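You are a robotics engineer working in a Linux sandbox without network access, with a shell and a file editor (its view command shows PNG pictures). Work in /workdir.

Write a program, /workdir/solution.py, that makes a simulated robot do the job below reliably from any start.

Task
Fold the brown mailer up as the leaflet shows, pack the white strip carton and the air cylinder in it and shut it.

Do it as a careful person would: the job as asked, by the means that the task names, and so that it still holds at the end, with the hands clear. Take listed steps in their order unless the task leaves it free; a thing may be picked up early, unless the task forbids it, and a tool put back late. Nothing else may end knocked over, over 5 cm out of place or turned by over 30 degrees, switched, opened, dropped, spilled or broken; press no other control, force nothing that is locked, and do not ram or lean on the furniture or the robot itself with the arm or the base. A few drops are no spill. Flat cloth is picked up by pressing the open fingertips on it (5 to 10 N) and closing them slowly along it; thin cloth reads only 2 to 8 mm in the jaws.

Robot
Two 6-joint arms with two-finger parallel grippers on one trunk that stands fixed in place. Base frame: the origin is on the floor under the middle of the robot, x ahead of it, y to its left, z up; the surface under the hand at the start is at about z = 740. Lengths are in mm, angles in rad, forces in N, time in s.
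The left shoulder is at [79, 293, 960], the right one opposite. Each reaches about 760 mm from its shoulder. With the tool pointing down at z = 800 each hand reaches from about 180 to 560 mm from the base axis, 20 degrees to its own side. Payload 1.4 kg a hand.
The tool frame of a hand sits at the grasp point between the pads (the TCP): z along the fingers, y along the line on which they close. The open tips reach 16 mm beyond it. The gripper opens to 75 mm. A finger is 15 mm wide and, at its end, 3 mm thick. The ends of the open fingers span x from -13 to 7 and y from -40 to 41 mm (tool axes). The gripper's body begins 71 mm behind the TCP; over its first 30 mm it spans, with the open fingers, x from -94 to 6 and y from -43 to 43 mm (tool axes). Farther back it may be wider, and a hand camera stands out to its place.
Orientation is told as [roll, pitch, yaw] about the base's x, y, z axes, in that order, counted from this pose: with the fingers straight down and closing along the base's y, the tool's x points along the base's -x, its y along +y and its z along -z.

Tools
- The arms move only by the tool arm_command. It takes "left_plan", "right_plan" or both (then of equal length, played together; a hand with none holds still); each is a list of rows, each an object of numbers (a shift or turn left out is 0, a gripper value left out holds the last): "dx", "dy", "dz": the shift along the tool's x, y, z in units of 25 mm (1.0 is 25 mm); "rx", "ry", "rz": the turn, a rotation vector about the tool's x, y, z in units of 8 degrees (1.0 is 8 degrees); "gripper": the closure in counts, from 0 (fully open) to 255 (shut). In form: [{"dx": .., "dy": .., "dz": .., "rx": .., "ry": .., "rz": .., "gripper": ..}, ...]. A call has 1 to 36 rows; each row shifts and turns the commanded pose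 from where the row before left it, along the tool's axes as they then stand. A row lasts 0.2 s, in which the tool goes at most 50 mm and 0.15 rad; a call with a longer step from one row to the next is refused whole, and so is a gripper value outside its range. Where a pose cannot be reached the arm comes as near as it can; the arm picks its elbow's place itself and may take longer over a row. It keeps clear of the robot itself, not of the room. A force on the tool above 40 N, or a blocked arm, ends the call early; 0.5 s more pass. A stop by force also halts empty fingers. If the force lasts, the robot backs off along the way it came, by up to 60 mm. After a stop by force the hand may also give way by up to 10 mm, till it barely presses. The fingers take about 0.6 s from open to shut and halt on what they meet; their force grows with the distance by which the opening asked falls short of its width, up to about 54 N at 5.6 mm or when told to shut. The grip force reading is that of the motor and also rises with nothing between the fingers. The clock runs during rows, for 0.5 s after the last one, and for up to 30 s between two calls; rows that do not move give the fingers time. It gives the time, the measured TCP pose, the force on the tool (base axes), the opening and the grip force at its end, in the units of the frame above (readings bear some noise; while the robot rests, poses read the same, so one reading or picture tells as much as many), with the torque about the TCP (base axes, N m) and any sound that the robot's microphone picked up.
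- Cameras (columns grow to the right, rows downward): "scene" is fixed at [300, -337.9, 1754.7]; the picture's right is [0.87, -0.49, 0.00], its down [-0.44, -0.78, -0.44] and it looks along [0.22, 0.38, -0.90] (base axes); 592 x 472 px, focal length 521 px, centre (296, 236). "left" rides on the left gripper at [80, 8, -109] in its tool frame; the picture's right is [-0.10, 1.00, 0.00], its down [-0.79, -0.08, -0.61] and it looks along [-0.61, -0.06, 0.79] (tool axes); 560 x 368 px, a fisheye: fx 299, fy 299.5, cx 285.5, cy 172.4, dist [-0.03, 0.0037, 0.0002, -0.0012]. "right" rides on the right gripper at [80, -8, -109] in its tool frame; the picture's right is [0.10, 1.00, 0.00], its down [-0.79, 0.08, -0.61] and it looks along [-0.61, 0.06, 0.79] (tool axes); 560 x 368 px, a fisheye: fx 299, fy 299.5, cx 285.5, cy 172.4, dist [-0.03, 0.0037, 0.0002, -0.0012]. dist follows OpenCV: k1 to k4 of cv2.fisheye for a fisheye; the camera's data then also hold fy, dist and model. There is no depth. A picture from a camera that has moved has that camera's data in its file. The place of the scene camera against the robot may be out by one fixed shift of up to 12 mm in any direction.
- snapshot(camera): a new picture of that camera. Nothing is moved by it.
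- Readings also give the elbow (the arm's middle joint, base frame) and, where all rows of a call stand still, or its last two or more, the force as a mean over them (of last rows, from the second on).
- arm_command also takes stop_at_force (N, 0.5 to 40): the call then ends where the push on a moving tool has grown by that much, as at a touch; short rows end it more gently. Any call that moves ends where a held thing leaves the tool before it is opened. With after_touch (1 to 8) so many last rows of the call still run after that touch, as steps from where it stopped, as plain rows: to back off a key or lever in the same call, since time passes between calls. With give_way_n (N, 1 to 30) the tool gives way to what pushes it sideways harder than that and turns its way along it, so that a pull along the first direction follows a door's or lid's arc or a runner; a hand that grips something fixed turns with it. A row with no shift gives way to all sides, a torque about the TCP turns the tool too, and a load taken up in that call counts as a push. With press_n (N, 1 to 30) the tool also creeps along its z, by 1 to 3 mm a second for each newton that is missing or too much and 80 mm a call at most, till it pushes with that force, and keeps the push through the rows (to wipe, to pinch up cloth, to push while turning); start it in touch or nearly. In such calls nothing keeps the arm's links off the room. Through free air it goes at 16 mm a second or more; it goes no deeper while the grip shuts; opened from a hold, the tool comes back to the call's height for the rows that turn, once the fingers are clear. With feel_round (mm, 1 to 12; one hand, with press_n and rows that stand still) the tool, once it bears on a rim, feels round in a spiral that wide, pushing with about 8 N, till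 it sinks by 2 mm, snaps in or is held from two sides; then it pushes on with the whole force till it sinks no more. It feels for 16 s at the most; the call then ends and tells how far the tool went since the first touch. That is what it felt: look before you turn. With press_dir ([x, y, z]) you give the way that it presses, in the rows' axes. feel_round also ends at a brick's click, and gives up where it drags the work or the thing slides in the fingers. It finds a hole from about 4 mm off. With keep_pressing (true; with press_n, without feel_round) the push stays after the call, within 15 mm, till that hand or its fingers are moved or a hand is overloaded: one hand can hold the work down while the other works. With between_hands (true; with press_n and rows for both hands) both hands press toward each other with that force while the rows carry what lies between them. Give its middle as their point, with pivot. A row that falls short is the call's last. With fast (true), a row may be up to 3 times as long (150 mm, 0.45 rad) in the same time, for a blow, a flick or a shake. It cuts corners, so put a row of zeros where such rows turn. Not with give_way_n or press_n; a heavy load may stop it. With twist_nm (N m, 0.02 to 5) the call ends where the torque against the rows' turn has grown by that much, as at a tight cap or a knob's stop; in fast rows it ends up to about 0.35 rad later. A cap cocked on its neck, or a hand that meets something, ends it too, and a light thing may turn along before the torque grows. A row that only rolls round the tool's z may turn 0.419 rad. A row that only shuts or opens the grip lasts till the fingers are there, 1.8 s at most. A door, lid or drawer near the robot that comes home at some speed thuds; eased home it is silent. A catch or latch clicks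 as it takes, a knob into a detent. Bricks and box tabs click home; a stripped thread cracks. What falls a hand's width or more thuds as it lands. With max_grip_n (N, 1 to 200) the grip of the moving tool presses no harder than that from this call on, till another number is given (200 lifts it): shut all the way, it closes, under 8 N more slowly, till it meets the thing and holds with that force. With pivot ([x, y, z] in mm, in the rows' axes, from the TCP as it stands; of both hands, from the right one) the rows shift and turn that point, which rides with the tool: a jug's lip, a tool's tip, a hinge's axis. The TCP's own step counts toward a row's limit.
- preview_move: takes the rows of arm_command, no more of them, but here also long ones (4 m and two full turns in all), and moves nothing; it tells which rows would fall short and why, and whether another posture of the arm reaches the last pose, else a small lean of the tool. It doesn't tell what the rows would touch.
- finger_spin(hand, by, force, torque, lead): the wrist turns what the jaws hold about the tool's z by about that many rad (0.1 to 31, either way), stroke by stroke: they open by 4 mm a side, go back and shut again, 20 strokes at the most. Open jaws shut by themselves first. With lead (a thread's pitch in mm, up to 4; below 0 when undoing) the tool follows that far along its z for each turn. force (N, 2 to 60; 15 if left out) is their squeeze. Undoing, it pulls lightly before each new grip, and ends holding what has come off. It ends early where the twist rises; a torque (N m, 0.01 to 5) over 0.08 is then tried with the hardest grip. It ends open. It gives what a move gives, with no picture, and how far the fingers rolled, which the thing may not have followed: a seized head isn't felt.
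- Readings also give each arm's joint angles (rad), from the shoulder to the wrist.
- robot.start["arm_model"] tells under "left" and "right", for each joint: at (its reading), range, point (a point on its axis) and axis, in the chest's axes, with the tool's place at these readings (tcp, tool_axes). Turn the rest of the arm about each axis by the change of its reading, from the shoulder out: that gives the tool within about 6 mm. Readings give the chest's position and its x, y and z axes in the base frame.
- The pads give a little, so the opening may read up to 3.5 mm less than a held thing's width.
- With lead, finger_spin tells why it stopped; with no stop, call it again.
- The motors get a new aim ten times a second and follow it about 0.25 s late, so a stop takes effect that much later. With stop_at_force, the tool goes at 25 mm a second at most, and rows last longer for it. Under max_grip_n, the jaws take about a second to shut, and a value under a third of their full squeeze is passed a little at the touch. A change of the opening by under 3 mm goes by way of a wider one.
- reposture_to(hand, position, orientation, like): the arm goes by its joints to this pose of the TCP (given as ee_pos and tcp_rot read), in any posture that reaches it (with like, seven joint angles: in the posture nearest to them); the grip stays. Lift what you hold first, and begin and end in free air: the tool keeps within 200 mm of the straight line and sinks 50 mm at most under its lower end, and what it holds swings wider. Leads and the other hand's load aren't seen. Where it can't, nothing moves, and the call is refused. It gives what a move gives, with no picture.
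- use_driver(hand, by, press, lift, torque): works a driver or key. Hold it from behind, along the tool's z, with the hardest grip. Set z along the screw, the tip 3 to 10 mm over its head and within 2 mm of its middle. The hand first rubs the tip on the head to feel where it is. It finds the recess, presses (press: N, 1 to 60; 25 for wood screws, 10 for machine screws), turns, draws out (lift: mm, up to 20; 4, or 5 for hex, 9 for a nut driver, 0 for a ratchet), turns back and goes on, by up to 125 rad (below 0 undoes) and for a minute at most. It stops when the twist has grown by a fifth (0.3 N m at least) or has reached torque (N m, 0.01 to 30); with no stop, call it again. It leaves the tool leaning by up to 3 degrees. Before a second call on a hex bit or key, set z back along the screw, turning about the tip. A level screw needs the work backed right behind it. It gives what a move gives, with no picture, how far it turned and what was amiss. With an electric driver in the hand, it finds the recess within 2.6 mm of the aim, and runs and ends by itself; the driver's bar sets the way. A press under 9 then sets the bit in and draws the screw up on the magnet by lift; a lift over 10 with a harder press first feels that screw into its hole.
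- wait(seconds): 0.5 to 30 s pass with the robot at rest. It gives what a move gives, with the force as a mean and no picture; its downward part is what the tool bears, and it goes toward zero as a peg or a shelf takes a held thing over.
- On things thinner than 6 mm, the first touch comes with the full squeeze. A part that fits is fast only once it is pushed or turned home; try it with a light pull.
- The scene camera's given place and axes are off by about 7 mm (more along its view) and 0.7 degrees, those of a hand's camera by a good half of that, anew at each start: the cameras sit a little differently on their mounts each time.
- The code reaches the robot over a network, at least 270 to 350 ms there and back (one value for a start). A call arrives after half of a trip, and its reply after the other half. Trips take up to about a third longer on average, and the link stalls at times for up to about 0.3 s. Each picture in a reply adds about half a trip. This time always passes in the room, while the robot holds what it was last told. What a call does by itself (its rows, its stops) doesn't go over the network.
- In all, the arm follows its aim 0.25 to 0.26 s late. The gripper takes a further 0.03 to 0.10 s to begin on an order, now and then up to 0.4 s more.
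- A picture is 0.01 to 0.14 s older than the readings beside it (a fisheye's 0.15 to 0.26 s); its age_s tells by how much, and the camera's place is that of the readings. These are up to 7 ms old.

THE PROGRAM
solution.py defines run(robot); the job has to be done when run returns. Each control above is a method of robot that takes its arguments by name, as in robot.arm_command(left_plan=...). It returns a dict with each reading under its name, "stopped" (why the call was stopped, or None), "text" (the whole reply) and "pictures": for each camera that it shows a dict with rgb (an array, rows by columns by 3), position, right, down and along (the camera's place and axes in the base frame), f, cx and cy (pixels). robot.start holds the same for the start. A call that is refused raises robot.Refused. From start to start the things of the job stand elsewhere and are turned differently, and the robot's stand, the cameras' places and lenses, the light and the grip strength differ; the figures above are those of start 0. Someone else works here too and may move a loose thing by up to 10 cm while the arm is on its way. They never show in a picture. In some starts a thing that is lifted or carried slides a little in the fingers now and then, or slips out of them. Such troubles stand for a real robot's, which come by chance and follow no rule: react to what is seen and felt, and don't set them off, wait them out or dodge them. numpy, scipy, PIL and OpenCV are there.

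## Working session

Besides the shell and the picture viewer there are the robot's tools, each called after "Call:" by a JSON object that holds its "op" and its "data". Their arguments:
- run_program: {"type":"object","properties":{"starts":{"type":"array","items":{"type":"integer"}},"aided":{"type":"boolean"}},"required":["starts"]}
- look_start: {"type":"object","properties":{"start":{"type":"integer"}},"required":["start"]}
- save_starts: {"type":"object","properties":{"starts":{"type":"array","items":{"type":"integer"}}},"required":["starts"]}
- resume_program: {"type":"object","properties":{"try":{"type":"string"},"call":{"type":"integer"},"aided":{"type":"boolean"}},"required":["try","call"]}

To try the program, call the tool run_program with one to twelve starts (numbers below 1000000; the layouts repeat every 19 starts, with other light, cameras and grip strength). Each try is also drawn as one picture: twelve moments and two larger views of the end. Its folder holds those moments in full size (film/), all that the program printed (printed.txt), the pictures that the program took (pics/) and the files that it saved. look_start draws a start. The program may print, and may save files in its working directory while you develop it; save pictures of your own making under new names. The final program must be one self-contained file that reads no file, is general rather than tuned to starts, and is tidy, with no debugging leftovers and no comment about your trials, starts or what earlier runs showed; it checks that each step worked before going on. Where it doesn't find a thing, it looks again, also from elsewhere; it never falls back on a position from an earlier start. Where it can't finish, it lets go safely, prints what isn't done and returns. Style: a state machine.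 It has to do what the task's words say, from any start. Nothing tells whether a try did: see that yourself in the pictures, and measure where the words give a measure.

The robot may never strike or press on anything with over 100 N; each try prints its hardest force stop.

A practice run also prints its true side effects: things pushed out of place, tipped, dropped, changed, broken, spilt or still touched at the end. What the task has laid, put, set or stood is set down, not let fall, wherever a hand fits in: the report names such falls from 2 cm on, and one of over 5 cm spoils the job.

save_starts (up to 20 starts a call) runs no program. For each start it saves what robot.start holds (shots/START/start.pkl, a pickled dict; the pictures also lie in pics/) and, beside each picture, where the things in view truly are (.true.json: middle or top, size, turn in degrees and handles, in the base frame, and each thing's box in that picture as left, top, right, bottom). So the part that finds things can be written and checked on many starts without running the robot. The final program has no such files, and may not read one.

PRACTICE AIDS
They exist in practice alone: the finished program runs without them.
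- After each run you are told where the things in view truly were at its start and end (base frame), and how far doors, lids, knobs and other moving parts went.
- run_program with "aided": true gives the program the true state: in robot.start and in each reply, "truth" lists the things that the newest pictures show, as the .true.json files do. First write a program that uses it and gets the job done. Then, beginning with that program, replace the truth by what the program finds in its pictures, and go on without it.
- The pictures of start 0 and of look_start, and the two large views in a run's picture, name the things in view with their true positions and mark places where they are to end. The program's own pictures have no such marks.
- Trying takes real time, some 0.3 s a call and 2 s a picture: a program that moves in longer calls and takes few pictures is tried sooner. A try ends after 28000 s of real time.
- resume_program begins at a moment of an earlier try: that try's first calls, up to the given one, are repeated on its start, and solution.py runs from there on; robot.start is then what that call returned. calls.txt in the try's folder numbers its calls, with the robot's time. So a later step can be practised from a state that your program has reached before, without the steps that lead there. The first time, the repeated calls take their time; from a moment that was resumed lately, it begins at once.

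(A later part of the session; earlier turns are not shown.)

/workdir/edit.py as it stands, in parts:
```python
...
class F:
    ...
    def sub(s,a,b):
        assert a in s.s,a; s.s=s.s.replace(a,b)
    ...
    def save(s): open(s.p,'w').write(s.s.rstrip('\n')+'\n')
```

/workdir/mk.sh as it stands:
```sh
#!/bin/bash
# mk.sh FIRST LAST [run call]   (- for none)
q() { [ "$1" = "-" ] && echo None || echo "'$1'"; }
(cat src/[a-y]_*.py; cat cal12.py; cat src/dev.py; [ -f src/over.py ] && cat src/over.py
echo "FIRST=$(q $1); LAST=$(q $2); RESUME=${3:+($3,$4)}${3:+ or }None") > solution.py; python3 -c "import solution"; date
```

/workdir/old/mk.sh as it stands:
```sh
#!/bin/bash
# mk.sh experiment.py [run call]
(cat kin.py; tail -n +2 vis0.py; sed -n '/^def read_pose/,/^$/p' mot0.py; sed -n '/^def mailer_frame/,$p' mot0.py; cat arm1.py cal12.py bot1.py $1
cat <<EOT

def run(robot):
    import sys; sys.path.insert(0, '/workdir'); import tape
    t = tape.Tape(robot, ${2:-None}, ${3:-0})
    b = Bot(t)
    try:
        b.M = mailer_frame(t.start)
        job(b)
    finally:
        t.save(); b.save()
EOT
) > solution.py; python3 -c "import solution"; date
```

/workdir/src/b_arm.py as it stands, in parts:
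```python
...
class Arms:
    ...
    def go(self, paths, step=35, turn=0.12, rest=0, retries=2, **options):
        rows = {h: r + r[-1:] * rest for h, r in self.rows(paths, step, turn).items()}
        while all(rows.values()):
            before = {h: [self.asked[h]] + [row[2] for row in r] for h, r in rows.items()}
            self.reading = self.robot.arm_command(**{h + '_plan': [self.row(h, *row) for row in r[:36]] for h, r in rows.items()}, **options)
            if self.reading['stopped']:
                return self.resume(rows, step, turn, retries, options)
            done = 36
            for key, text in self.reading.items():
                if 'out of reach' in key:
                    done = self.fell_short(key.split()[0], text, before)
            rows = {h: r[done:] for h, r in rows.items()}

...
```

```bash
cd /workdir; cat src/e_job.py
```

```text
# ---------------------------------------------------------------- the job

SIDEWAYS = (340, -55, 90)      # where the mailer lies while its front and back walls are raised
STRAIGHT = (370, 15, 0)         # and where it stands from then on
PARKS = {'carton': (555, -300, 0), 'cylinder': (535, 320, 90)}
PINCH = 0.3                    # the opening to ask for on card
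FRONT, BACK, SIDE = (59, 121.5), (59, 122, 237, 293), (103.4, 166.4, 173.2, 234.7)


def on_wall(x, hinge, angle, r, R, push=0, off=3, **rest):
    """The fingertip on the outside of a wall that stands at that angle on the crease y = hinge."""
    along = np.array([0, cosd(angle), sind(angle)])
    out = np.array([0, sind(angle), -cosd(angle)])
    return Way((x, hinge, CARD / 2) + r * along + off * out, R, push=-push * out, **rest)


def on_panel(name, point, angles, R, push=0, off=3, **rest):
    """The fingertip on the outside of a panel, at a point that is told as the blank lies flat."""
    T = panel_poses(angles)[name]
    return Way(apply(T, (*point, -off)), R, push=push * T[:3, 2], **rest)


def by_edge(x, creases, angles, tilt=0, deep=18, pull=0, down=0, width=PINCH):
    """The jaws on the free edge of a strip of panels; its creases and, last, its edge lie flat at the given y."""
    P, turned = np.array([x, creases[0], CARD / 2]), 0
    for angle, length in zip(angles, np.diff(creases)):
        turned += angle
        along = np.array([0, cosd(turned), sind(turned)])
        P = P + length * along
    return Way(P - deep * along, lean(90 - turned, 0, tilt), push=pull * along + (0, 0, -down), width=width)


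class Job:
    def __init__(self, robot):
        self.arms = Arms(robot)
        self.box, self.angles, self.items = np.eye(4), {}, {}

    @property
    def frame(self):
        """The mailer's frame, turned by quarters to lie about as the robot's does."""
        return self.box @ pose(R=rz(-90 * round(yaw_of(self.box) / 90)))

    def move(self, paths, **how):
        """Takes hands through ways that are given for the left hand in the working frame."""
        self.arms.go({h: [w.sided(h).moved(self.frame) for w in ways] for h, ways in paths.items()}, **how)

    def here(self, hand):
        return self.arms.way[hand].moved(inv(self.frame)).sided(hand)

    def see(self):
        true_see(self)

    def survey(self):
        self.see()
        return 'clear_table'

    def holds(self, hand, name, goals):
        """The best grip on an item (in its own frame) with which the hand can set it at one of the goals."""
        options = [(abs(shift) + abs(tilt), heading, shift, tilt) for heading in (0, 180)
                   for shift in (0, -20, 20, -40, 40) for tilt in (0, 15, -15, 30, -30, 42) if abs(shift) < ITEMS[name][0] / 3]
        for _, heading, shift, tilt in sorted(options):
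            grip = Way((shift, 0, 7), aim(heading, tilt))
            fits = lambda T: self.arms.reaches(hand, grip.moved(T)) and self.arms.reaches(hand, grip.moved(T).shifted(z=85))
            if fits(self.items[name]):
                for goal in goals:
                    for T in (goal, goal @ pose(R=rz(180))):
                        if fits(T):
                            return grip, T
        return None, None

    def look_at(self, name):
        true_see(self, ITEM_HAND[name])

    def pick(self, name, goal):
        """Takes an item so that it can be set down at the goal. Gives the hand's ways at both places."""
        hand = ITEM_HAND[name]
        for _ in range(5):
            place = self.items[name]
            grip, turned = self.holds(hand, name, [goal])
            if grip is None:
                raise Trouble(f'the {name} lies out of reach')
            self.arms.travel(hand, grip.moved(place).shifted(z=85).but(width=OPEN))
            self.look_at(name)
            if gap(place, self.items[name])[0] > 15 or abs(wrap(yaw_of(place) - yaw_of(self.items[name]), 180)) > 10:
                continue
            start = grip.moved(self.items[name])
            self.arms.go({hand: [start.shifted(z=30), start]}, step=20, rest=1)
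            self.arms.go({hand: [start.but(width=0)]}, rest=3, max_grip_n=30)
            if abs(self.arms.width(hand) - ITEMS[name][1]) < 6:
                return start, grip.moved(turned)
            self.arms.go({hand: [start.but(width=OPEN), start.shifted(z=85)]}, rest=1, max_grip_n=200)
            self.look_at(name)
        raise Trouble(f'the {name} could not be picked up')

    def transfer(self, name, goal, height, room=30, via=None):
        """Picks an item up and sets it down at the goal, coming from the point via. The jaws open by `room` there."""
        hand = ITEM_HAND[name]
        start, end = self.pick(name, goal)
        self.arms.go({hand: [start.shifted(z=height)]}, step=30)
        self.arms.travel(hand, end.shifted(z=height) if via is None else end.but(P=(*via[:2], end.P[2] + height)))
        self.arms.go({hand: [end.shifted(z=height), end.shifted(z=14)]}, step=25)
        self.arms.go({hand: [end.but(push=(0, 0, -2))]}, step=8, rest=1)
        self.arms.go({hand: [end.but(width=min(ITEMS[name][1] + room, OPEN))]}, rest=2, max_grip_n=200)
        self.arms.go({hand: [end.shifted(z=30), end.shifted(z=95)]}, step=20)
        self.items[name] = goal

    def clear_table(self):
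        for name, place in PARKS.items():
            self.transfer(name, on_table(*place), 35)
        self.see()
        return 'turn_blank'

    def drag(self, goal):
        """Slides the flat blank toward the goal under two fingertips, set far apart on small panels."""
        spots = [(x, s * y, CARD) for x, y in ((-90, 127), (0, 135), (90, 127), (185, 115), (265, 0), (-90, 0)) for s in (1, -1)]
        for share in (1, .7, .5, .3):
            stops = [blend(self.box, goal, s) for s in np.linspace(0, share, 7)]
            tracks = [np.array([apply(T, spot) for T in stops]) for spot in spots]
            handy = {h: [t for t in tracks if t[:, 0].min() > 268 and self.arms.span(h, t).max() < 530] for h in HANDS}
            pairs = [((a - b)[:, 1].min(), a, b) for a in handy['left'] for b in handy['right']]
            apart, *pair = max(pairs, key=lambda p: p[0], default=(0,))
            if apart > 190:
                break
        else:
            raise Trouble('the blank lies out of reach')
        ways = {h: [Way(P, self.arms.stance(h, P), push=2.5 * unit(v + 1e-6) + (0, 0, -4.5), width=0)
                    for P, v in zip(track, np.gradient(track, axis=0))] for h, track in zip(HANDS, pair)}
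        both = lambda k, *legs: {h: [ways[h][k].shifted(z=z).but(push=(0, 0, -f)) for z, f in legs] for h in HANDS}
        self.arms.go(both(0, (45, 0), (10, 0)))
        self.arms.go(both(0, (0, 0), (0, 4.5)), step=6)
        self.arms.go(ways, step=16, turn=.08)
        self.arms.go(both(-1, (0, 4), (0, 0), (10, 0), (45, 0)), step=15)
        self.box = stops[-1]

    def turn_blank(self):
        x, y, yaw = SIDEWAYS
        left = yaw - yaw_of(self.box)
        if abs(left) < 5 and np.hypot(*(self.box[:2, 3] - (x, y))) < 12:
            self.arms.anchor()
            return 'crease_back'
        stages = max(1, math.ceil(abs(left) / 62))
        goal = blend(self.box, on_table(x, y, yaw), 1 / stages)
        self.drag(blend(self.box, goal, 1.15))
        self.see()
        return 'turn_blank'

    def pinch(self, hand, grip, wide=50):
        """Shuts the jaws, which stand round a card, and tells whether they hold it."""
        self.move({hand: [grip.but(width=wide)]}, step=10)
        self.move({hand: [grip]}, rest=1)
        if self.arms.width(hand) > 1.2:
            return True
        self.move({hand: [grip.but(width=wide)]})
        return False

    def scoop(self, hand, y, grip):
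        """Slides one jaw along the table under a raised edge at y and takes the edge. Tells whether that worked."""
        low = lambda dy, z: Way((grip.P[0], y + dy, z), lean(54), (0, 28, 16), width=56)
        self.move({hand: [low(18, 16), low(10, 4)]}, step=20)
        self.move({hand: [low(-15, 4)]}, step=7)
        #@ **self.arms.later
        if abs(self.frame[:3, 1] @ self.arms.lag(hand)) < 9 and self.pinch(hand, grip, 56):
            return True
        self.move({hand: [low(20, 20)]})
        return False

    def take_edge(self, hand, creases, lifted, grip):
        """Takes the free edge of a flat strip of panels between the jaws, which end at the grip.

        A fingertip is pressed against the edge, rolled in under it and lifts it till the creases stand at
        the angles `lifted`. The edge then stays far enough off the table for a jaw to go under it.
        """
        x, y = grip.P[0], creases[-1]
        pry = lambda dy, z, out, heading, tilt, *push: Way((x, y + dy, z), lean(out, heading, tilt), (6.5, -3, 16), (0, *push), 0)
        arc = [by_edge(x, creases, s * np.array(lifted), deep=14).P for s in (.7, 1)]
        for _ in range(5):
            self.move({hand: [pry(14, 40, 14, 6, 0, 0, 0), pry(11, 14, 14, 6, 0, 0, 0)]})
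            self.move({hand: [pry(7, 0, 14, 6, 0, 0, -2), pry(0, 0, 14, 6, 0, -5, -2)]}, step=4)
            self.move({hand: [pry(0, 0, 14, 6, 0, -8, -1), pry(0, 5, 14, 6, -8, -8, 0), pry(0, 10, 14, 6, -25, -8, 0), pry(0, 11, 16, -15, -25, -8, 0),
                              pry(-1, 18, 38, -15, -25, -4, 0), pry(-3, 32, 54, -15, -22, -3, 0)]}, step=4)
            self.move({hand: [pry(-15, 42, 58, -10, -15, -1, 0), *[pry(P[1] - y, P[2], 56, -3, -5, 0, 0) for P in arc]]}, step=9, turn=.1)
            self.move({hand: [pry(arc[0][1] - y, arc[0][2], 56, 0, 0, 0, 0), pry(16, 45, 54, 0, 0, 0, 0)]}, step=20)
            if self.scoop(hand, y, grip):
                return
        raise Trouble('an edge of the blank could not be lifted')

    def pin_from_front(self):
        hold = Way((-15, 20, CARD), lean(52), (0, 3, 16), width=0)
        self.move({'right': [hold.but(P=(-15, 80, 70), R=lean(35)), hold.shifted(z=14)]}, rest=1)
        self.move({'right': [hold, hold.but(push=(0, 0, -16))]}, step=5)

    def crease_back(self):
        x = 0
        self.move({'left': [Way((x, 300, 90), lean(14, 6), width=0)]})
        self.pin_from_front()
        arc = lambda *angles, **how: by_edge(x, BACK, angles, **how)
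        #@ later=dict(back=9, lid=10, flap=9)
        self.take_edge('left', BACK, (29, 13, 4), arc(12, 4, 2))
        #@ back=80, lid=2, flap=0
        self.move({'left': [arc(18, 6, 2, pull=2), *[arc(a, 3, 0, pull=3) for a in (28, 40, 53, 66)], arc(82, 1, 0, pull=2)]}, step=12)
        self.arms.robot.snapshot(camera='scene')
        #@ back=48, lid=0
        self.move({'left': [arc(66, 0, 0), arc(48, 0, 0)]}, step=20)
        return 'crease_front'

    def crease_front(self):
        """Tips the blank by its lid, so that the right hand can take the front wall and give it a first bend."""
        x, tip = -15, 26
        arc = lambda *angles, **how: by_edge(0, BACK, angles, **how)
        self.move({'right': [Way((-15, 30, 20), lean(55)), Way((x, 140, 75), lean(50))]})
        #@ M=self.box @ about((59, 0, 0), (0, 1, 0), 13), later={}
        self.move({'left': [arc(32, 0, 0), arc(17, 0, 0)]}, step=12)
        self.arms.robot.snapshot(camera='scene')
        if not self.scoop('right', 120, by_edge(x, (-59, 121.5), [tip])):
            raise Trouble('the front wall was not caught')
        self.move({'left': [arc(17, 0, 0, width=50), arc(22, 0, 0, deep=-20, width=50).but(R=lean(60))]}, step=20)
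        bend = lambda angle, **how: by_edge(x, FRONT, [angle], **how)
        #@ front=34
        self.move({'right': [bend(32), bend(42, down=2.5)]}, step=8)
        self.arms.robot.snapshot(camera='scene')
        #@ front=19
        self.move({'right': [bend(30), bend(30, width=30), bend(30, deep=-15, width=30), Way((x, 130, 75), lean(45))]}, step=12)
        self.see()
        return 'back_wall'

    def back_wall(self):
        x = -10
        self.pin_from_front()
        push = lambda *steps: [on_wall(x, 59, a, 52, lean(l), f, width=0) for a, l, f in steps]
        self.move({'left': [Way((x, 290, 90), lean(62), width=0), Way((x, 220, 45), lean(68))] + [push((48, 72, 0))[0].shifted(y=25, z=-8)]})
        #@ back=100
        self.move({'left': push((48, 72, 0), (60, 68, 1), (75, 60, 3), (88, 52, 5), (100, 45, 6))}, step=8)
        #@ back=140
        self.move({'left': push((115, 35, 7), (128, 25, 8), (140, 15, 12))}, step=8)
        self.arms.robot.snapshot(camera='scene')
        self.arms.wait(8)
        #@ back=84
        self.move({'left': push((125, 25, 4), (105, 40, 2), (84, 50, 0)) + [Way((x, 90, 55), lean(50))]}, step=12)
        self.angles['back'] = 83
        self.see()
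        return 'front_wall'

    def front_wall(self):
        x = np.clip(314 - apply(self.frame, (0, -59, 0))[0], -32, 0)
        hold = Way((x + 77, 10, CARD), lean(0, 0, 3), width=0)
        self.move({'left': [Way((-25, 170, 110), lean(25)), Way((-40, 170, 215), lean(10, 0, 20)), Way((-20, 120, 258), lean(10, 0, 35)),
                            Way((10, 0, 258), lean(20, 0, 35)), Way((20, 0, 110), lean(0, 0, 10)), hold.shifted(z=14)],
                   'right': [Way((-15, 30, 25), lean(50)), Way((x, 140, 60), lean(50)), Way((x, 142, 18), lean(56))]}, rest=1)
        self.move({'left': [hold, hold.but(push=(0, 0, -16))]}, step=5)
        push = lambda *steps: [on_wall(x, 59, a, r, lean(l, 0, t), f, width=0) for a, r, l, t, f in steps]
        #@ front=30
        self.move({'right': [Way((x, 132, 4), lean(54), width=0), Way((x, 110, 5), lean(54)), Way((x, 100, 18), lean(58))]}, step=8)
        #@ front=90
        self.move({'right': push((48, 48, 62, 0, 3), (70, 52, 60, 8, 4), (90, 52, 58, 12, 5))}, step=8, turn=.08)
        #@ front=140
        self.move({'right': push((110, 52, 56, 12, 5.5), (126, 52, 53, 12, 7), (140, 52, 50, 12, 10))}, step=8)
        self.arms.robot.snapshot(camera='scene')
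        self.arms.wait(8)
        #@ front=84
        self.move({'right': push((125, 52, 52, 12, 4), (105, 52, 52, 10, 2), (84, 52, 50, 8, 0)) + [Way((x, 95, 62), lean(45))]}, step=12)
        self.angles['front'] = 83
        self.see()
        return 'turn_back'

    def carry(self, goal, heading):
        """Takes the mailer by its front wall and slides it to the goal."""
        slant = 90 - self.angles['front']
        grip = Way((-59 - 38 * sind(slant), 0, 38), ry(-slant) @ aim(heading), width=40).moved(self.box)
        self.arms.go({'right': [grip.shifted(z=55), grip]}, rest=1)
        self.arms.go({'right': [grip.but(width=PINCH)]}, rest=1)
        move = goal @ inv(self.box)
        #@ M=goal
        self.arms.go({'right': [grip.but(width=PINCH).moved(blend(self.box, goal, s) @ inv(self.box)) for s in np.linspace(0, 1, 5)[1:]]}, step=15, turn=.08)
        self.box = goal
        self.arms.go({'right': [grip.moved(move)]}, rest=1)
        self.arms.go({'right': [grip.moved(move).shifted(z=55)]})

    def turn_back(self):
        """Turns the mailer by its front wall till the lid is on the far side."""
        self.move({'left': [self.here('left').but(push=(0, 0, 0)), Way((35, 5, 130), lean(0, 0, 15)), Way((10, 10, 258), lean(20, 0, 35)), Way((-20, 120, 258), lean(10, 0, 35)),
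                            Way((-60, 330, 200), lean(0, 0, 10))],
                   'right': [Way((-10, 140, 95), lean(25))]})
        self.see()
        self.carry(blend(self.box, on_table(*STRAIGHT), .5), -90)
        self.arms.go({'right': [Way((-115, 0, 95), aim(0)).moved(self.box), Way((-65, 0, 95), aim(90)).moved(self.box)]})
        self.see()
        self.carry(on_table(*STRAIGHT), 90)
        self.see()
        return 'ears'

    def rise(self, hand):
        """Takes a hand out of the box and to its own side."""
        now = self.here(hand).but(push=(0, 0, 0))
        return [now, now.but(P=(now.P[0] - 10, now.P[1] + 15, max(95, now.P[2]))), Way((-40, 200, 130), lean(20, 0, 15))]

    def hold(self, hand):
        """Pins the base to the table."""
        way = Way((-14, 8, CARD), lean(23, 0, 25), (6.5, 3, 16), width=0)
        self.move({hand: [way.but(P=(-30, 150, 110)), way.but(P=(-20, 40, 90)), way.shifted(z=14)]})
        self.move({hand: [way, way.but(push=(0, 0, -16))]}, step=5)

    def front_ear(self, hand):
        at = lambda a, out, heading, back, f, off=4: on_panel('left front ear', (-83, 142), {**self.angles, 'left front ear': a}, lean(out, heading, 0, back), f, off, width=0)
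        first = at(0, 10, 68, 20, 0, 18)
        self.move({hand: [first.shifted(z=70), first]})
        #@ **{hand + ' front ear': 70}
        self.move({hand: [at(0, 10, 68, 20, 0), at(35, 15, 58, 18, 1), at(70, 25, 35, 16, 1.5)]}, step=9)
        #@ **{hand + ' front ear': 140}
        self.move({hand: [at(95, 32, 15, 18, 1.5), at(120, 38, 0, 18, 1.5), at(140, 42, 0, 16, 2)]}, step=9)
        self.arms.robot.snapshot(camera='scene')
        self.arms.wait(7)
        #@ **{hand + ' front ear': 83}
        self.move({hand: [at(110, 40, 0, 18, 1), at(83, 40, 0, 18, 0, 10), at(83, 45, 0, 10, 0, 60).shifted(z=10)]}, step=15)

    def back_ear(self, hand):
        at = lambda a, out, tilt, f, off=6: on_panel('left back ear', (86, 142), {**self.angles, 'left back ear': a}, lean(out, 0, tilt), f, off, width=0)
        first = at(0, 62, -8, 0, 20)
        self.move({hand: [first.shifted(-60, 50, 15), first.shifted(0, 45, 10), first]})
        #@ **{hand + ' back ear': 70}
        self.move({hand: [at(0, 62, -8, 0), at(35, 62, 0, 1), at(70, 62, 12, 2)]}, step=9)
        #@ **{hand + ' back ear': 140}
        self.move({hand: [at(95, 62, 24, 2.5), at(120, 60, 30, 3), at(148, 63, 32, 4.5)]}, step=9)
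        self.arms.robot.snapshot(camera='scene')
        self.arms.wait(7)
        #@ **{hand + ' back ear': 83}
        self.move({hand: [at(110, 60, 30, 1), at(83, 55, 20, 0, 12), at(83, 45, 15, 0, 60).shifted(-20, 0, 15)]}, step=15)

    def nudge_walls(self, hand):
        """Pushes the front and back walls upright again."""
        back = lambda a, y, f=0, off=8: on_panel('back', (160, y), {'back': a}, lean(62, 0, -10), f, off, width=0)
        #@ back=66
        self.move({hand: [back(66, 165, 0, 20).shifted(x=-50, z=-20), back(66, 165, 0, 16), back(66, 108, 0, 16)]}, step=20)
        #@ back=92
        self.move({hand: [back(93, 108, 1)]}, step=8, rest=2)
        #@ back=83
        self.move({hand: [back(78, 108), back(78, 170, 0, 12)]}, step=15)
        front = lambda a, y, f=0, off=4: on_panel('front', (-106, y), {'front': a}, lean(10, 62, 0, 20), f, off, width=0)
        #@ front=66
        self.move({hand: [Way((20, 180, 70), lean(40, 20, 0, 10)), front(66, 150, 0, 14).shifted(z=20), front(66, 70, 0, 14)]}, step=25)
        #@ front=92
        self.move({hand: [front(92, 70, 2)]}, step=8, rest=2)
        #@ front=83
        self.move({hand: [front(78, 70), front(78, 90, 0, 8).shifted(z=50)]}, step=15)

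    def ears(self):
        for hand in ('right', 'left'):
            self.move({h: self.rise(h) for h in HANDS})
            self.hold(OTHER[hand])
            self.front_ear(hand)
            self.back_ear(hand)
            self.see()
        self.nudge_walls('left')
        self.see()
        return 'crease_side left'

    def crease_side(self, hand):
        """Raises a side wall by its edge, then bends the inner wall against the outer one."""
        arc = lambda outer, bend, **how: by_edge(-6, SIDE, (outer, bend / 2, bend / 2), 24, **how)
        if self.arms.way[OTHER[hand]].push[2] > -10:
            self.move({h: self.rise(h) for h in HANDS})
            self.hold(OTHER[hand])
        self.move({hand: [Way((-6, 245, 100), lean(12), width=0)]})
        #@ later={hand + ' outer': 12, hand + ' top': 9, hand + ' inner': 9}
        self.take_edge(hand, SIDE, (32, 8, 7), arc(24, 10))
        #@ **{hand + ' outer': 82, hand + ' top': 0, hand + ' inner': 0}
        self.move({hand: [arc(45, 6, pull=2), arc(65, 4, pull=2), arc(82, 2, pull=1)]}, step=10)
        self.arms.robot.snapshot(camera='scene')
        self.arms.wait(2)
        #@ **{hand + ' outer': 25, hand + ' top': 20, hand + ' inner': 20}
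        self.move({hand: [arc(55, 10), arc(25, 40, down=1.5)]}, step=10)
        self.move({OTHER[hand]: self.rise(OTHER[hand])})
        #@ **{hand + ' outer': 0, hand + ' top': 59, hand + ' inner': 59}
        self.move({hand: [arc(2, 65, down=2.5), arc(0, 90, down=3), arc(0, 118, down=3)]}, step=8)
        self.arms.robot.snapshot(camera='scene')
        self.arms.wait(4)
        #@ **{hand + ' outer': 35, hand + ' top': 36, hand + ' inner': 36}
        self.move({hand: [arc(15, 90, down=1), arc(35, 72)]}, step=10)
        #@ **{hand + ' outer': 42}
        self.move({hand: [arc(38, 72, width=45), arc(42, 66, deep=-25, width=45), Way((-20, 215, 150), lean(15, 0, 18))]}, step=15)
        self.see()
        return f'roll_side {hand}'

    def roll_side(self, hand):
        """Takes the bent side wall between open jaws, stands it up and squeezes the inner wall home."""
        x = -6
        def roll(outer, r, out, tilt, width, inward=0, down=0):
            way = on_wall(x, SIDE[0], outer, r, lean(out, 0, tilt), inward, 1.5, at=(0, width / 2, 16), width=width)
            return way.but(push=way.push + (0, 0, -down))
        self.hold(OTHER[hand])
        low = lambda y: Way((x, y, 4), lean(50, 0, 10), (0, 35, 16), width=70)
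        self.move({hand: [low(215).shifted(z=50), low(205)]})
        #@ **{hand + ' outer': 24}
        self.move({hand: [low(160), roll(22, 48, 50, 12, 70)]}, step=10)
        #@ **{hand + ' outer': 88}
        self.move({hand: [roll(45, 48, 52, 15, 70, 1.5), roll(70, 48, 52, 18, 70, 2.5), roll(88, 48, 52, 18, 70, 2.5)]}, step=8)
        self.arms.robot.snapshot(camera='scene')
        #@ **{hand + ' top': 8, hand + ' inner': 100}
        self.move({hand: [roll(89, 48, out, tilt, w, 2) for out, tilt, w in ((48, 20, 60), (40, 23, 52), (30, 26, 48), (20, 28, 46), (10, 28, 44))]}, turn=.08)
        self.arms.robot.snapshot(camera='scene')
        #@ **{hand + ' outer': 90, hand + ' top': 90, hand + ' inner': 90}
        self.move({hand: [roll(90, r, 5, 28, w, 2, f) for w, r, f in ((42, 34, 2), (36, 28, 2.5), (30, 26, 2.5), (23, 25, 2), (16, 25, 1), (9, 25, 0))]}, step=4)
        self.arms.robot.snapshot(camera='scene')
        self.move({hand: [roll(90, 25, 5, 28, 9, 1).but(width=4)]}, rest=3)
        self.move({hand: [roll(90, 25, 5, 28, 9, 1, 5).but(width=4)]}, rest=3)
        self.move({hand: [roll(90, 25, 5, 28, 9).but(width=28)]}, rest=2)
        self.move({hand: [roll(90, 90, 5, 28, 9).shifted(x=-10).but(width=28)]})
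        self.see()
        return 'crease_side right' if hand == 'left' else 'pack'

    def pack(self):
        self.move({h: self.rise(h) for h in HANDS})
        self.transfer('carton', self.box @ pose((0, 0, CARD), rz(90)), 85, 9, apply(self.box, (-5, -230, 0)))
        shove = lambda x, z, f=0: Way((x, 0, z), lean(0, -90, 0, 8), push=(f, 0, 0), width=0)
        self.move({'right': [shove(-28, 90), shove(-30, 12)]}, step=20)
        self.move({'right': [shove(7, 12, .5)]}, step=8, rest=1)
        self.move({'right': [shove(-8, 14), shove(-10, 95)] + self.rise('right')[2:]}, step=25)
        self.see()
        self.transfer('cylinder', self.box @ pose((-17, 0, CARD), rz(90)), 85, 8, apply(self.box, (-17, 230, 0)))
        self.move({'left': self.rise('left')})
        self.see()
        return 'wings'
```

```bash
cd /workdir; cat src/dev.py; cat cal12.py; cat plan.py; cat p1.py; cat mont.py; cat lib0.py; cat edit.py
```

```text
# ---- development harness
import pickle, glob, sys, traceback
SHORT = {'front wall':'front','back wall':'back','left outer wall':'left outer','left wall top':'left top','left inner wall':'left inner','right outer wall':'right outer','right wall top':'right top','right inner wall':'right inner','left lid wing':'left wing','right lid wing':'right wing','tuck flap':'flap','lid flap':'flap'}
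ABBR = {'front':'F','back':'B','left front ear':'LFe','right front ear':'RFe','left back ear':'LBe','right back ear':'RBe','left outer':'Lo','left top':'Lt','left inner':'Li','right outer':'Ro','right top':'Rt','right inner':'Ri','left wing':'Lw','right wing':'Rw'}
def true_state(r):
    """(pose or None, angles, tilt)"""
    A = {}; M = None; tilt = None; src = []; dst = []
    for t in r.get('truth', []):
        n = t['name'][13:]; n = SHORT.get(n, n)
        if 'now' in t and t['name'].startswith('brown'):
            A[n] = t['now']
            p = {'front': (-59, 0), 'back': (59, 0), 'left outer': (0, 103.4), 'right outer': (0, -103.4)}.get(n)
            if p: src.append(p); dst.append(t['pivot'][:2])
        if t['name'] == 'brown mailer':
            M = pose((t['centre'][0], t['centre'][1], 740), rz(t['yaw'] + 90)); tilt = (t['tilt'], t['centre'][2] - 741); src.append((0, 0)); dst.append(t['centre'][:2])
    if M is not None and len(src) >= 4:
        s, d = np.array(src, float) @ [1, 1j], np.array(dst, float) @ [1, 1j]
        w = ((d - d.mean()) * np.conj(s - s.mean())).sum(); w /= abs(w); c = d.mean() - w * s.mean()
        M = on_table(c.real, c.imag, np.degrees(np.angle(w)))
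    return M, A, tilt
def state_text(M, A, tilt=None):
    o = [] if M is None else ['M(%.0f,%.0f,%.1f%s)' % (M[0, 3], M[1, 3], yaw_of(M), ' t%g z%g' % tilt if tilt and any(tilt) else '')]
    return ' '.join(o + ['%s=%.0f' % (ABBR.get(n, n), a) for n, a in sorted(A.items()) if abs(a) >= .5])
class Spy:
    def __init__(s, robot, n=0):
        s.robot, s.start, s.n, s.log, s.job, s.last = robot, robot.start, n, [('start', robot.start, None)], None, ''
        s.Refused = robot.Refused
    def __getattr__(s, name):
        def call(**k):
            s.n += 1
            r = getattr(s.robot, name)(**k); j = s.job
            f = sys._getframe(1)
            while f.f_back and f.f_code.co_name in ('go', 'move', 'travel', 'act', 'wait', 'picture', '<dictcomp>', '<listcomp>'): f = f.f_back
            tag = '%s:%d' % (f.f_code.co_name[:9], f.f_lineno - f.f_code.co_firstlineno)
            s.log.append((('snap ' if name == 'snapshot' else 'go ') + '%d %s' % (s.n, tag), {**j.arms.reading, **{a: v for a, v in r.items() if a != 'text'}}, dict(box=j.box.copy(), angles=dict(j.angles), asked=dict(j.arms.asked), err={h: j.arms.model[h].error.copy() for h in HANDS})))
            v = lambda x, d=0: '(' + ','.join('%.*f' % (d, a) for a in x) + ')'
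            o = []
            for h in HANDS:
                if h + '_plan' in k:
                    w = j.arms.way[h]; T = j.arms.model[h].tool(np.array(r[h + '_joint angles'])[JOINTS]); B = inv(j.box)
                    o.append(h[0] + v(apply(B, w.P)) + 'd' + v(apply(B @ T, w.at) - apply(B, w.P)) + 'F' + v(B[:3, :3] @ r[h + '_force']) + 'w%.0f' % r[h + '_width'] + ('g%.0f' % r[h + '_grasp_force'] if w.width and r[h + '_grasp_force'] > 4 else ''))
            if name == 'reposture_to': o.append(k['hand'] + v(np.array(r[k['hand'] + '_ee_pos']) - k['position'], 1) + ' t=%.1f' % r['time_s'])
            if name == 'snapshot': o.append('#%d %s' % (sum(l[0].startswith('snap') for l in s.log) - 1, k['camera']))
            st = true_state(r); st = (state_text(st[0], {}, st[2]), state_text(None, st[1])); parts = [st[0]] * bool(st[0]) + st[1].split()
            new = [p for p in parts if p not in s.last]; s.last = parts if parts else s.last
            extra = ['%s: %s' % (a, str(b)[:110]) for a, b in r.items() if ('out of reach' in a or 'sound' in a or 'hear' in a or a == 'stopped') and b]
            print(s.n, tag, *o, *new, *extra)
            return r
        return call
def true_see(job, camera='scene'):
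    r = job.arms.robot.snapshot(camera=camera)
    M, A, _ = true_state(r)
    M = job.box if M is None else M; job.box = M; job.angles.update(A)
    for t in r['truth']:
        n = {'white strip carton': 'carton', 'air cylinder': 'cylinder'}.get(t['name'])
        if n: job.items[n] = pose((*t['centre'][:2], t['centre'][2] - ITEMS[n][2] / 2), rz(t['yaw']))
    print('   see', state_text(M, job.angles), *['%s(%.0f,%.0f,%.0f,%.0f)' % (n[:3], *apply(inv(M), T[:3, 3]), yaw_of(inv(M) @ T)) for n, T in job.items.items() if np.linalg.norm((T - M)[:3, 3]) < 130])
def run(robot):
    import __main__
    n = 0
    if RESUME:
        d, n = glob.glob('/workdir/runs/%03d_*' % RESUME[0])[0], RESUME[1]
        saved = pickle.load(open(d + '/ck_%d.pkl' % n, 'rb'))
    spy = Spy(robot, n)
    if RESUME:
        spy.start = saved['start']; job = Job(spy); spy.job = job
        job.arms.way = {h: Way(**w) for h, w in saved['way'].items()}; job.arms.q = saved['q']; job.arms.asked = saved['asked']; job.arms.reading = {**saved['reading'], **robot.start}
        for h in HANDS: job.arms.model[h].error = saved['err'][h]
        job.__dict__.update(saved['job']); state = FIRST or saved['state']
        if 'eyes' in saved: job.eyes.__dict__.update(saved['eyes'])
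    else:
        job = Job(spy); spy.job = job; state = FIRST or 'survey'
        if CAL:
            for h in HANDS: job.arms.model[h].error = np.array(CAL[h]); job.arms.sync(h)
    seen = []
    first = {k: v for k, v in spy.start.items() if k != 'text'}
    def mark(state):
        a = job.arms
        ck = dict(state=state, start=first, way={h: w.__dict__ for h, w in a.way.items()}, q=a.q, asked=a.asked, reading=a.reading, err={h: a.model[h].error for h in HANDS}, job={k: v for k, v in job.__dict__.items() if k not in ('arms', 'eyes')})
        if hasattr(job, 'eyes'): ck['eyes'] = {k: v for k, v in job.eyes.__dict__.items() if k != 'arms'}
        pickle.dump(ck, open('ck_%d.pkl' % spy.n, 'wb'))
        print('==', spy.n, state, 't=%.0f' % a.reading['time_s'])
    try:
        if RESUME: job.see()
        while state:
            mark(state)
            seen.append(state)
            if state == LAST or seen.count(state) > 5: break
            state = getattr(job, state.split()[0])(*state.split()[1:])
    except Exception:
        e = sys.exc_info(); print('ERROR', repr(e[1]), [(f.name, f.lineno) for f in traceback.extract_tb(e[2])])
    finally:
        pickle.dump(spy.log, open('log.pkl', 'wb'))

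CAL={'left': [0.00385, -0.01833, 0.00039, -0.0734, 0.01387, 0.00824, -2.73083, -0.91502, 6.75203, -0.00292, 0.00456, -0.00165, -15.67932, 1.15301, 0.11027, -0.00245, -0.00399, -9e-05, 0.0, 0.00123, 0.00129, 0.00824, 0.00089, 0.0001], 'right': [-0.00173, -0.00726, 0.00357, -0.08402, -0.01617, 0.08636, -4.60955, -1.1414, 7.225, -0.00352, 0.00409, -0.00171, -16.3786, -4.95799, 0.18522, -0.00843, -0.01298, -4e-05, 0.0, 0.00114, 0.00052, 0.00955, 0.00068, 0.00014]}
"""Offline geometry: hand, arm, body and box shapes, clearances and drawings."""
import glob, re, sys, pickle
from lib0 import truth, start
SRC = ''.join(open(f).read() for f in sorted(glob.glob('/workdir/src/[a-y]_*.py')))
exec(compile(re.sub(r'#@ (.*)', r'self.arms.hint(\1)', SRC), 'src', 'exec'))
from scipy.spatial import ConvexHull
np.set_printoptions(linewidth=200, suppress=True, precision=1)
def boxpts(x, y, z): return [(a, b, c) for a in x for b in y for c in z]
def cyl(a, b, r, n=10):
    a, b = np.array(a, float), np.array(b, float); d = unit(b - a); u = unit(np.cross(d, [.3, .5, .8])); v = np.cross(d, u)
    return [p + r * (math.cos(t) * u + math.sin(t) * v) for p in (a, b) for t in np.arange(n) * 2 * math.pi / n]
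class Hull:
    def __init__(s, pts, name, step=6):
        s.name = name; s.V = np.array(pts, float); H = ConvexHull(s.V); s.eq = np.unique(H.equations.round(6), axis=0); s.tri = H.simplices; s.n = H.equations[:, :3]
        E = {tuple(sorted((t[i], t[(i + 1) % 3]))) for t in H.simplices for i in range(3)}
        s.S = np.vstack([np.linspace(s.V[a], s.V[b], 2 + int(np.linalg.norm(s.V[a] - s.V[b]) / step)) for a, b in E])
        s.c = s.V.mean(0); s.r = np.linalg.norm(s.V - s.c, axis=1).max()
    def sd(s, P): return (P @ s.eq[:, :3].T + s.eq[:, 3]).max(1)
def dist(A, TA, B, TB, far=40):
    X = inv(TA) @ TB
    if np.linalg.norm(apply(X, B.c) - A.c) - A.r - B.r > far: return far
    return min(A.sd(apply(X, B.S)).min(), B.sd(apply(inv(X), A.S)).min(), far)
def sect(z, x0, t): return boxpts((x0, 6.5), (0, t), (z,))
F1 = sect(16, -8, 3) + sect(-4, -31, 7) + sect(-16, -46, 10.5)
F2 = sect(-16, -46, 10.5) + sect(-45, -84, 24) + sect(-56, -92, 26)
flip = lambda P: [(x, -y, z) for x, y, z in P]
FING = {1: [Hull(F1, 'tip+', 3), Hull(F2, 'finger+')], -1: [Hull(flip(F1), 'tip-', 3), Hull(flip(F2), 'finger-')]}
def handparts(s):
    return [Hull(boxpts((-94, 6), (-44, 44), (-82, -56)), 'body'), Hull(cyl((-45, 0, -82), (-45, 0, -190), 30), 'motor', 10),
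            Hull(cyl((-15, 0, -120), (75, 8 * s, -120), 6), 'stalk'), Hull(boxpts((70, 96), (8 * s - 11, 8 * s + 11), (-130, -104)), 'cam')]
HAND = {'left': handparts(1), 'right': handparts(-1)}
S12 = start(12)
MODEL = {h: Model(S12, h) for h in HANDS}
for h in HANDS: MODEL[h].error = np.zeros(24)
def link_poses(ch, q):
    R, t = np.eye(3), np.zeros(3); out = []
    for p, a, d in zip(ch.points, ch.axes, q - ch.q0):
        S = rot(a * d); t = t + R @ (p - S @ p); R = R @ S; out.append(pose(t, R))
    return out
def armparts(ch):
    p, a = ch.points, ch.axes; up = a[5]; c = p[5] + up * ((p[4] - p[5]) @ up); out = unit(p[4] - c)
    return [(1, Hull(cyl(p[1], p[2], 36), 'upper', 20)), (2, Hull(cyl(p[2] + [0, 0, 55], p[3], 32), 'fore', 20)),
            (3, Hull(cyl(p[3] - 36 * a[3], p[3] + 36 * a[3], 32), 'wrist', 12)), (3, Hull(cyl(p[4], p[4] + 56 * out, 30), 'yawmotor', 12)), (2, Hull(cyl(p[2] - 50 * a[2], p[2] + 50 * a[2], 45), 'elbow', 20))]
ARM = {h: armparts(MODEL[h].chain) for h in HANDS}
BODY = [Hull(boxpts((-40, 158), (-400, 400), (838, 868)), 'bar', 15)]
def parts(h, q, w):
    ch = MODEL[h].chain; T = ch.fk(q); L = link_poses(ch, q)
    return [(f, T @ pose((0, s * w / 2, 0))) for s in (1, -1) for f in FING[s]] + [(p, T) for p in HAND[h]] + [(p, L[j]) for j, p in ARM[h]]
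PH = {n: Hull([(x, y, z) for x, y in v[3] for z in (0, CARD)], n, 5) for n, v in PANELS.items()}
def boxparts(M, ang): return [(PH[n], M @ T) for n, T in panel_poses(ang).items()]
def nearest(A, B, skip=lambda a, b: False):
    return min([(round(float(dist(a, Ta, b, Tb)), 1), a.name, b.name) for a, Ta in A for b, Tb in B if not skip(a.name, b.name)], default=(99, '', ''))
def lowest(A, skip=('tip+', 'tip-')): return min((round(float(apply(T, a.V)[:, 2].min() - 740), 1), a.name) for a, T in A if a.name not in skip)
def draw(items, eye, target, size=(640, 480), f=900, im=None, proj=None):
    if proj is None:
        eye = np.array(eye, float); z = unit(np.array(target) - eye); x = unit(np.cross(z, [0, 0, 1]) if abs(z[2]) < .999 else [0, -1, 0]); C = inv(pose(eye, np.array([x, np.cross(z, x), z]).T))
        pic = dict(f=f, cx=size[0] / 2, cy=size[1] / 2)
    else: C, pic = proj
    col = np.full((size[1], size[0], 3), 235, np.uint8); zb = np.full((size[1], size[0]), 1e9)
    for (H, T), c in items:
        V = apply(C @ T, H.V)
        if V[:, 2].min() < 20: continue
        uv = lens(pic, V)
        for t, n in zip(H.tri, H.n):
            n = (C @ T)[:3, :3] @ n
            if n @ V[t[0]] > 0: continue
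            x0, y0 = np.maximum(uv[t].min(0).astype(int), 0); x1, y1 = np.minimum(uv[t].max(0).astype(int) + 2, size)
            if x1 <= x0 or y1 <= y0: continue
            m = np.zeros((y1 - y0, x1 - x0), np.uint8); cv2.fillConvexPoly(m, ((uv[t] - [x0, y0]) * 16).astype(np.int32), 1, 8, 4)
            ys, xs = np.nonzero(m); ys += y0; xs += x0
            if not len(ys): continue
            d = np.clip((n @ V[t[0]]) / (n[0] * (xs - pic['cx']) / pic['f'] + n[1] * (ys - pic['cy']) / pic['f'] + n[2] - 1e-9), V[t, 2].min(), V[t, 2].max())
            k = d < zb[ys, xs]; zb[ys[k], xs[k]] = d[k]; col[ys[k], xs[k]] = np.array(c) * (.55 + .45 * abs(n @ unit([.4, -.5, -.8])))
    return col


OBS = [(Hull(p, n, 15), np.eye(4)) for n, p in dict(tray=boxpts((150, 470), (-520, -340), (740, 778)), gauges=boxpts((370, 545), (-600, -397), (740, 825)),
    board=[(x, y, z) for x in (135, 555) for y, z in ((600, 740), (610, 740), (478, 1005), (486, 1005))],
    leaflet=[(x, y, z) for y in (-215, 205) for x, z in ((578, 740), (780, 740), (700, 1005))], leaflet2=[(x, y, z) for y in (-260, 260) for x, z in ((615, 740), (780, 740), (735, 1005))]).items()]
class Fake:
    """Ideal robot for dry runs."""
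    Refused = Exception
    def __init__(s, i=12):
        s.start = dict(start(i)); s.r = dict(s.start); s.r['stopped'] = None
    def arm_command(s, **k): return s.r
    def wait(s, seconds): s.r['time_s'] += seconds + .4; return s.r
    def snapshot(s, camera): return s.r
def report(A, B, worst, extra=()):
    res = {'hands': nearest(A['left'], A['right'])}
    for h in HANDS:
        res[h[0] + '-bar'] = nearest([x for x in A[h] if x[0].name != 'upper'], [(BODY[0], np.eye(4))]); res[h[0] + '-tab'] = lowest(A[h])
        res[h[0] + '-box'] = nearest([x for x in A[h] if not x[0].name.startswith('tip')], B)
        res[h[0] + '-tip'] = nearest([x for x in A[h] if x[0].name.startswith('tip')], [b for b in B if b[0].name != 'base'])
        if extra: res[h[0] + '-obs'] = nearest(A[h], extra)
    for key, v in res.items():
        if key not in worst or v < worst[key]: worst[key] = v
LIM = {'hands': 25, 'bar': 25, 'tab': 7, 'box': 6, 'obs': 20, 'tip': -5, 'cmd': 12}
def worst_text(worst): return ['%s=%.0f(%s)' % (k, v[0], '/'.join(v[1:])) for k, v in worst.items() if v[0] < LIM[k.split('-')[-1]]]
def scene_items(Q, W, M, ang):
    return [(x, (205, 160, 105)) for x in boxparts(M, ang)] + [(x, (110, 130, 220)) for x in parts('left', Q['left'], W['left'])] + [(x, (110, 200, 130)) for x in parts('right', Q['right'], W['right'])]
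class Check(Arms):
    def setup(s, job):
        s.job = job
        for h in HANDS: s.model[h].error = np.zeros(24); s.sync(h)
        s.ang = {}; s.next = None; s.w = {h: 75. for h in HANDS}; s.frames = []; s.boxM = None; s.nextM = None; s.quiet = False; s.obs = OBS; s.miss = {}
    def hint(s, M=None, later=None, **a):
        if later is not None: s.later = later
        if later is not None and M is None: return
        s.next = {**(s.next or s.ang), **{k.replace('_', ' '): v for k, v in a.items()}}; s.nextM = M
    def tool(s, h): return s.way[h].T if h in s.way else Arms.tool(s, h)
    def anchor(s): pass
    def width(s, h): return getattr(s, 'fake_width', {}).get(h) or max(s.w[h], 3)
    def missed(s, h, miss):
        if miss[0] > 1.5 or miss[1] > .02: s.miss[h] = max(s.miss.get(h, (0, 0)), (round(miss[0]), round(math.degrees(miss[1]))))
    def go(s, paths, step=35, turn=0.12, rest=0, **o):
        f = sys._getframe(1)
        while f.f_code.co_name in ('move', 'travel'): f = f.f_back
        tag = '%s:%d' % (f.f_code.co_name[:9], f.f_lineno - f.f_code.co_firstlineno)
        s.miss = {}; P = s.rows(paths, step, turn)
        n = max(len(p) for p in P.values()); a0 = s.ang; a1 = s.next or a0; s.next = None
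        M0 = s.job.box; M1 = s.nextM if s.nextM is not None else M0; s.nextM = None
        worst = {}; qs = {h: [s.q[h]] for h in P}
        for k in range(n):
            for h, p in P.items():
                s.way[h], s.q[h], s.asked[h] = p[k]; qs[h].append(s.q[h])
                if s.way[h].width is not None: s.w[h] = s.way[h].width
            f = (k + 1) / n; ang = {x: a0.get(x, 0) + f * (a1[x] - a0.get(x, 0)) for x in a1}; M = blend(M0, M1, f)
            if s.quiet or (k % 2 and k < n - 1): continue
            report({h: parts(h, s.q[h], s.w[h]) for h in HANDS}, boxparts(M, ang), worst, s.obs)
            C = {h: parts(h, s.model[h].chain.ik(s.asked[h], TIP, s.q[h], -9, 9)[0], s.w[h]) for h in HANDS}
            worst['cmd'] = min(worst.get('cmd', (99,)), nearest(C['left'], C['right']))
        s.ang = a1; s.robot.r['time_s'] += (n + rest) * .2 + .9
        s.frames.append((tag, dict(s.q), dict(s.w), M1, a1))
        if s.quiet: return
        out = worst_text(worst) + ['MISS %s %s' % x for x in s.miss.items()]
        for h in P:
            c = s.model[h].chain; Q = np.array(qs[h]); m = np.minimum(Q - c.lo, c.hi - Q).min(0)
            if m.min() < .2: out.append('%s-q%d=%.2f' % (h[0], m.argmin() + 1, m.min()))
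            if np.abs(np.diff(Q, axis=0)).max() > .3: out.append('%s-jump=%.2f' % (h[0], np.abs(np.diff(Q, axis=0)).max()))
        if out or VERBOSE: print('%2d %5.1f %-12s' % (len(s.frames) - 1, s.robot.r['time_s'], tag), *out)
    def show(s, sel, views=((-500, 0, 500),), cols=4, size=(450, 340), f=620):
        from mont import montage
        ims = []; L = []
        for i in sel:
            tag, Q, W, M, ang = s.frames[i]
            for v in views:
                c = M[:3, 3] + [0, 0, 70]; ims.append(draw(scene_items(Q, W, M, ang), c + v, c, size, f)); L.append('%d %s' % (i, tag))
        montage(ims, cols, w=size[0], h=size[1], labels=L)
VERBOSE = False
def dry(box, i=12, **angles):
    job = Job(Fake(i)); job.arms.__class__ = Check; job.arms.way = {}; job.arms.setup(job); job.box = on_table(*box); job.see = job.look_at = lambda *a, **k: None
    job.arms.ang = {k.replace('_', ' '): v for k, v in angles.items()}; job.angles = dict(job.arms.ang)
    for n, t in (('carton', 'white strip carton'), ('cylinder', 'air cylinder')): t = truth(i)[t]; job.items[n] = on_table(*t['centre'][:2], t['yaw'])
    return job
def play(job, state, last=None):
    while state and state != last and hasattr(job, state.split()[0]):
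        print('==', state, '%.0f' % job.arms.robot.r['time_s']); state = getattr(job, state.split()[0])(*state.split()[1:])
from plan import *
j=dry((370,15,0),back=81,front=81,left_front_ear=87,left_back_ear=81,right_front_ear=87,right_back_ear=81,left_outer=22,left_inner=60)
j.arms.quiet=True; j.move({h: j.rise(h) for h in HANDS}); j.arms.quiet=False
play(j,'roll_side left','crease_side right')
j.arms.show([3,4,5,6],views=((-420,0,120),(-250,150,450)))
import sys,pickle,cv2,numpy as np,glob,os
def load(run):
    d=sorted(glob.glob(f'runs/{int(run):03d}_*'))[0]
    f=glob.glob(d+'/**/log.pkl',recursive=True)[0]
    return pickle.load(open(f,'rb'))
def pics(log):
    return [(tag,c,p,r) for tag,r,_ in log if tag.startswith('snap') for c,p in r['pictures'].items()]
def montage(ims,cols=3,out='pics/m.png',w=560,h=400,labels=None):
    T=[]
    for i,a in enumerate(ims):
        s=min(w/a.shape[1],h/a.shape[0]); a=cv2.resize(a,None,fx=s,fy=s,interpolation=cv2.INTER_CUBIC if s>1 else cv2.INTER_AREA)
        t=np.zeros((h,w,3),np.uint8); t[:a.shape[0],:a.shape[1]]=a[:h,:w]
        if labels: cv2.putText(t,labels[i],(3,14),0,0.5,(255,255,0),1,cv2.LINE_AA)
        T.append(t)
    while len(T)%cols: T.append(np.zeros_like(T[0]))
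    cv2.imwrite(out,np.vstack([np.hstack(T[k:k+cols]) for k in range(0,len(T),cols)])[...,::-1])
if __name__=='__main__':
    P=pics(load(sys.argv[1])); sel=eval('list(range(len(P)))['+sys.argv[2]+']') if ':' in sys.argv[2] else eval('['+sys.argv[2]+']')
    cols=int(sys.argv[3]) if len(sys.argv)>3 else 3
    w=int(sys.argv[4]) if len(sys.argv)>4 else 560
    print(len(P))
    montage([P[i][2]['rgb'] for i in sel],cols,labels=[f'{i} {P[i][1]} {P[i][0][5:]}' for i in sel],w=w,h=int(w*368/560))
import json,pickle,numpy as np, cv2
def truth(i):
    T={}
    for c in ['scene','left','right']:
        for t in json.load(open(f'shots/{i}/pics/000_{c}.true.json'))['things']: T[t['name']]=t
    return T
def start(i): return pickle.load(open(f'shots/{i}/start.pkl','rb'))
def project(p,P):
    P=np.asarray(P,float); d=P-np.array(p['position'])
    x=d@np.array(p['right']);y=d@np.array(p['down']);z=d@np.array(p['along'])
    if p.get('model')=='fisheye':
        r=np.hypot(x,y); th=np.arctan2(r,z); k=p['dist']; t2=th*th
        td=th*(1+t2*(k[0]+t2*(k[1]+t2*(k[2]+t2*k[3]))))
        s=td/np.maximum(r,1e-9)
        return np.stack([p['cx']+p['f']*x*s,p['cy']+p['fy']*y*s],-1)
    return np.stack([p['cx']+p['f']*x/z,p['cy']+p['f']*y/z],-1)
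import re
class F:
    def __init__(s, path='src/e_job.py'): s.p=path; s.s=open(path).read()
    def find(s,name):
        m=re.search(r'^( *)def %s\(.*?(?=^\1def |^class |^\1@|\Z)'%name,s.s,re.S|re.M); assert m,name; return m
    def rep(s,name,new):
        m=s.find(name); s.s=s.s[:m.start()]+(new.strip('\n')+'\n\n' if new else '')+s.s[m.end():]
    def sub(s,a,b):
        assert a in s.s,a; s.s=s.s.replace(a,b)
    def add(s,new): s.s=s.s.rstrip('\n')+'\n\n'+new.strip('\n')+'\n'
    def save(s): open(s.p,'w').write(s.s.rstrip('\n')+'\n')
```

```bash
cd /workdir; sed -i 's/\$(q \$1)/$(q "$1")/; s/\$(q \$2)/$(q "$2")/' mk.sh; python3 - <<'E'
from edit import F
f=F('src/b_arm.py')
f.sub("""            if self.reading['stopped']:
                return""","""            if self.reading['stopped'] and 'left the tool' not in self.reading['stopped']:
                return""")
f.save()
E
./mk.sh - wings; tail -1 solution.py
```

```text
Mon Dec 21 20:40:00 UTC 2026
FIRST=None; LAST='wings'; RESUME=None
```

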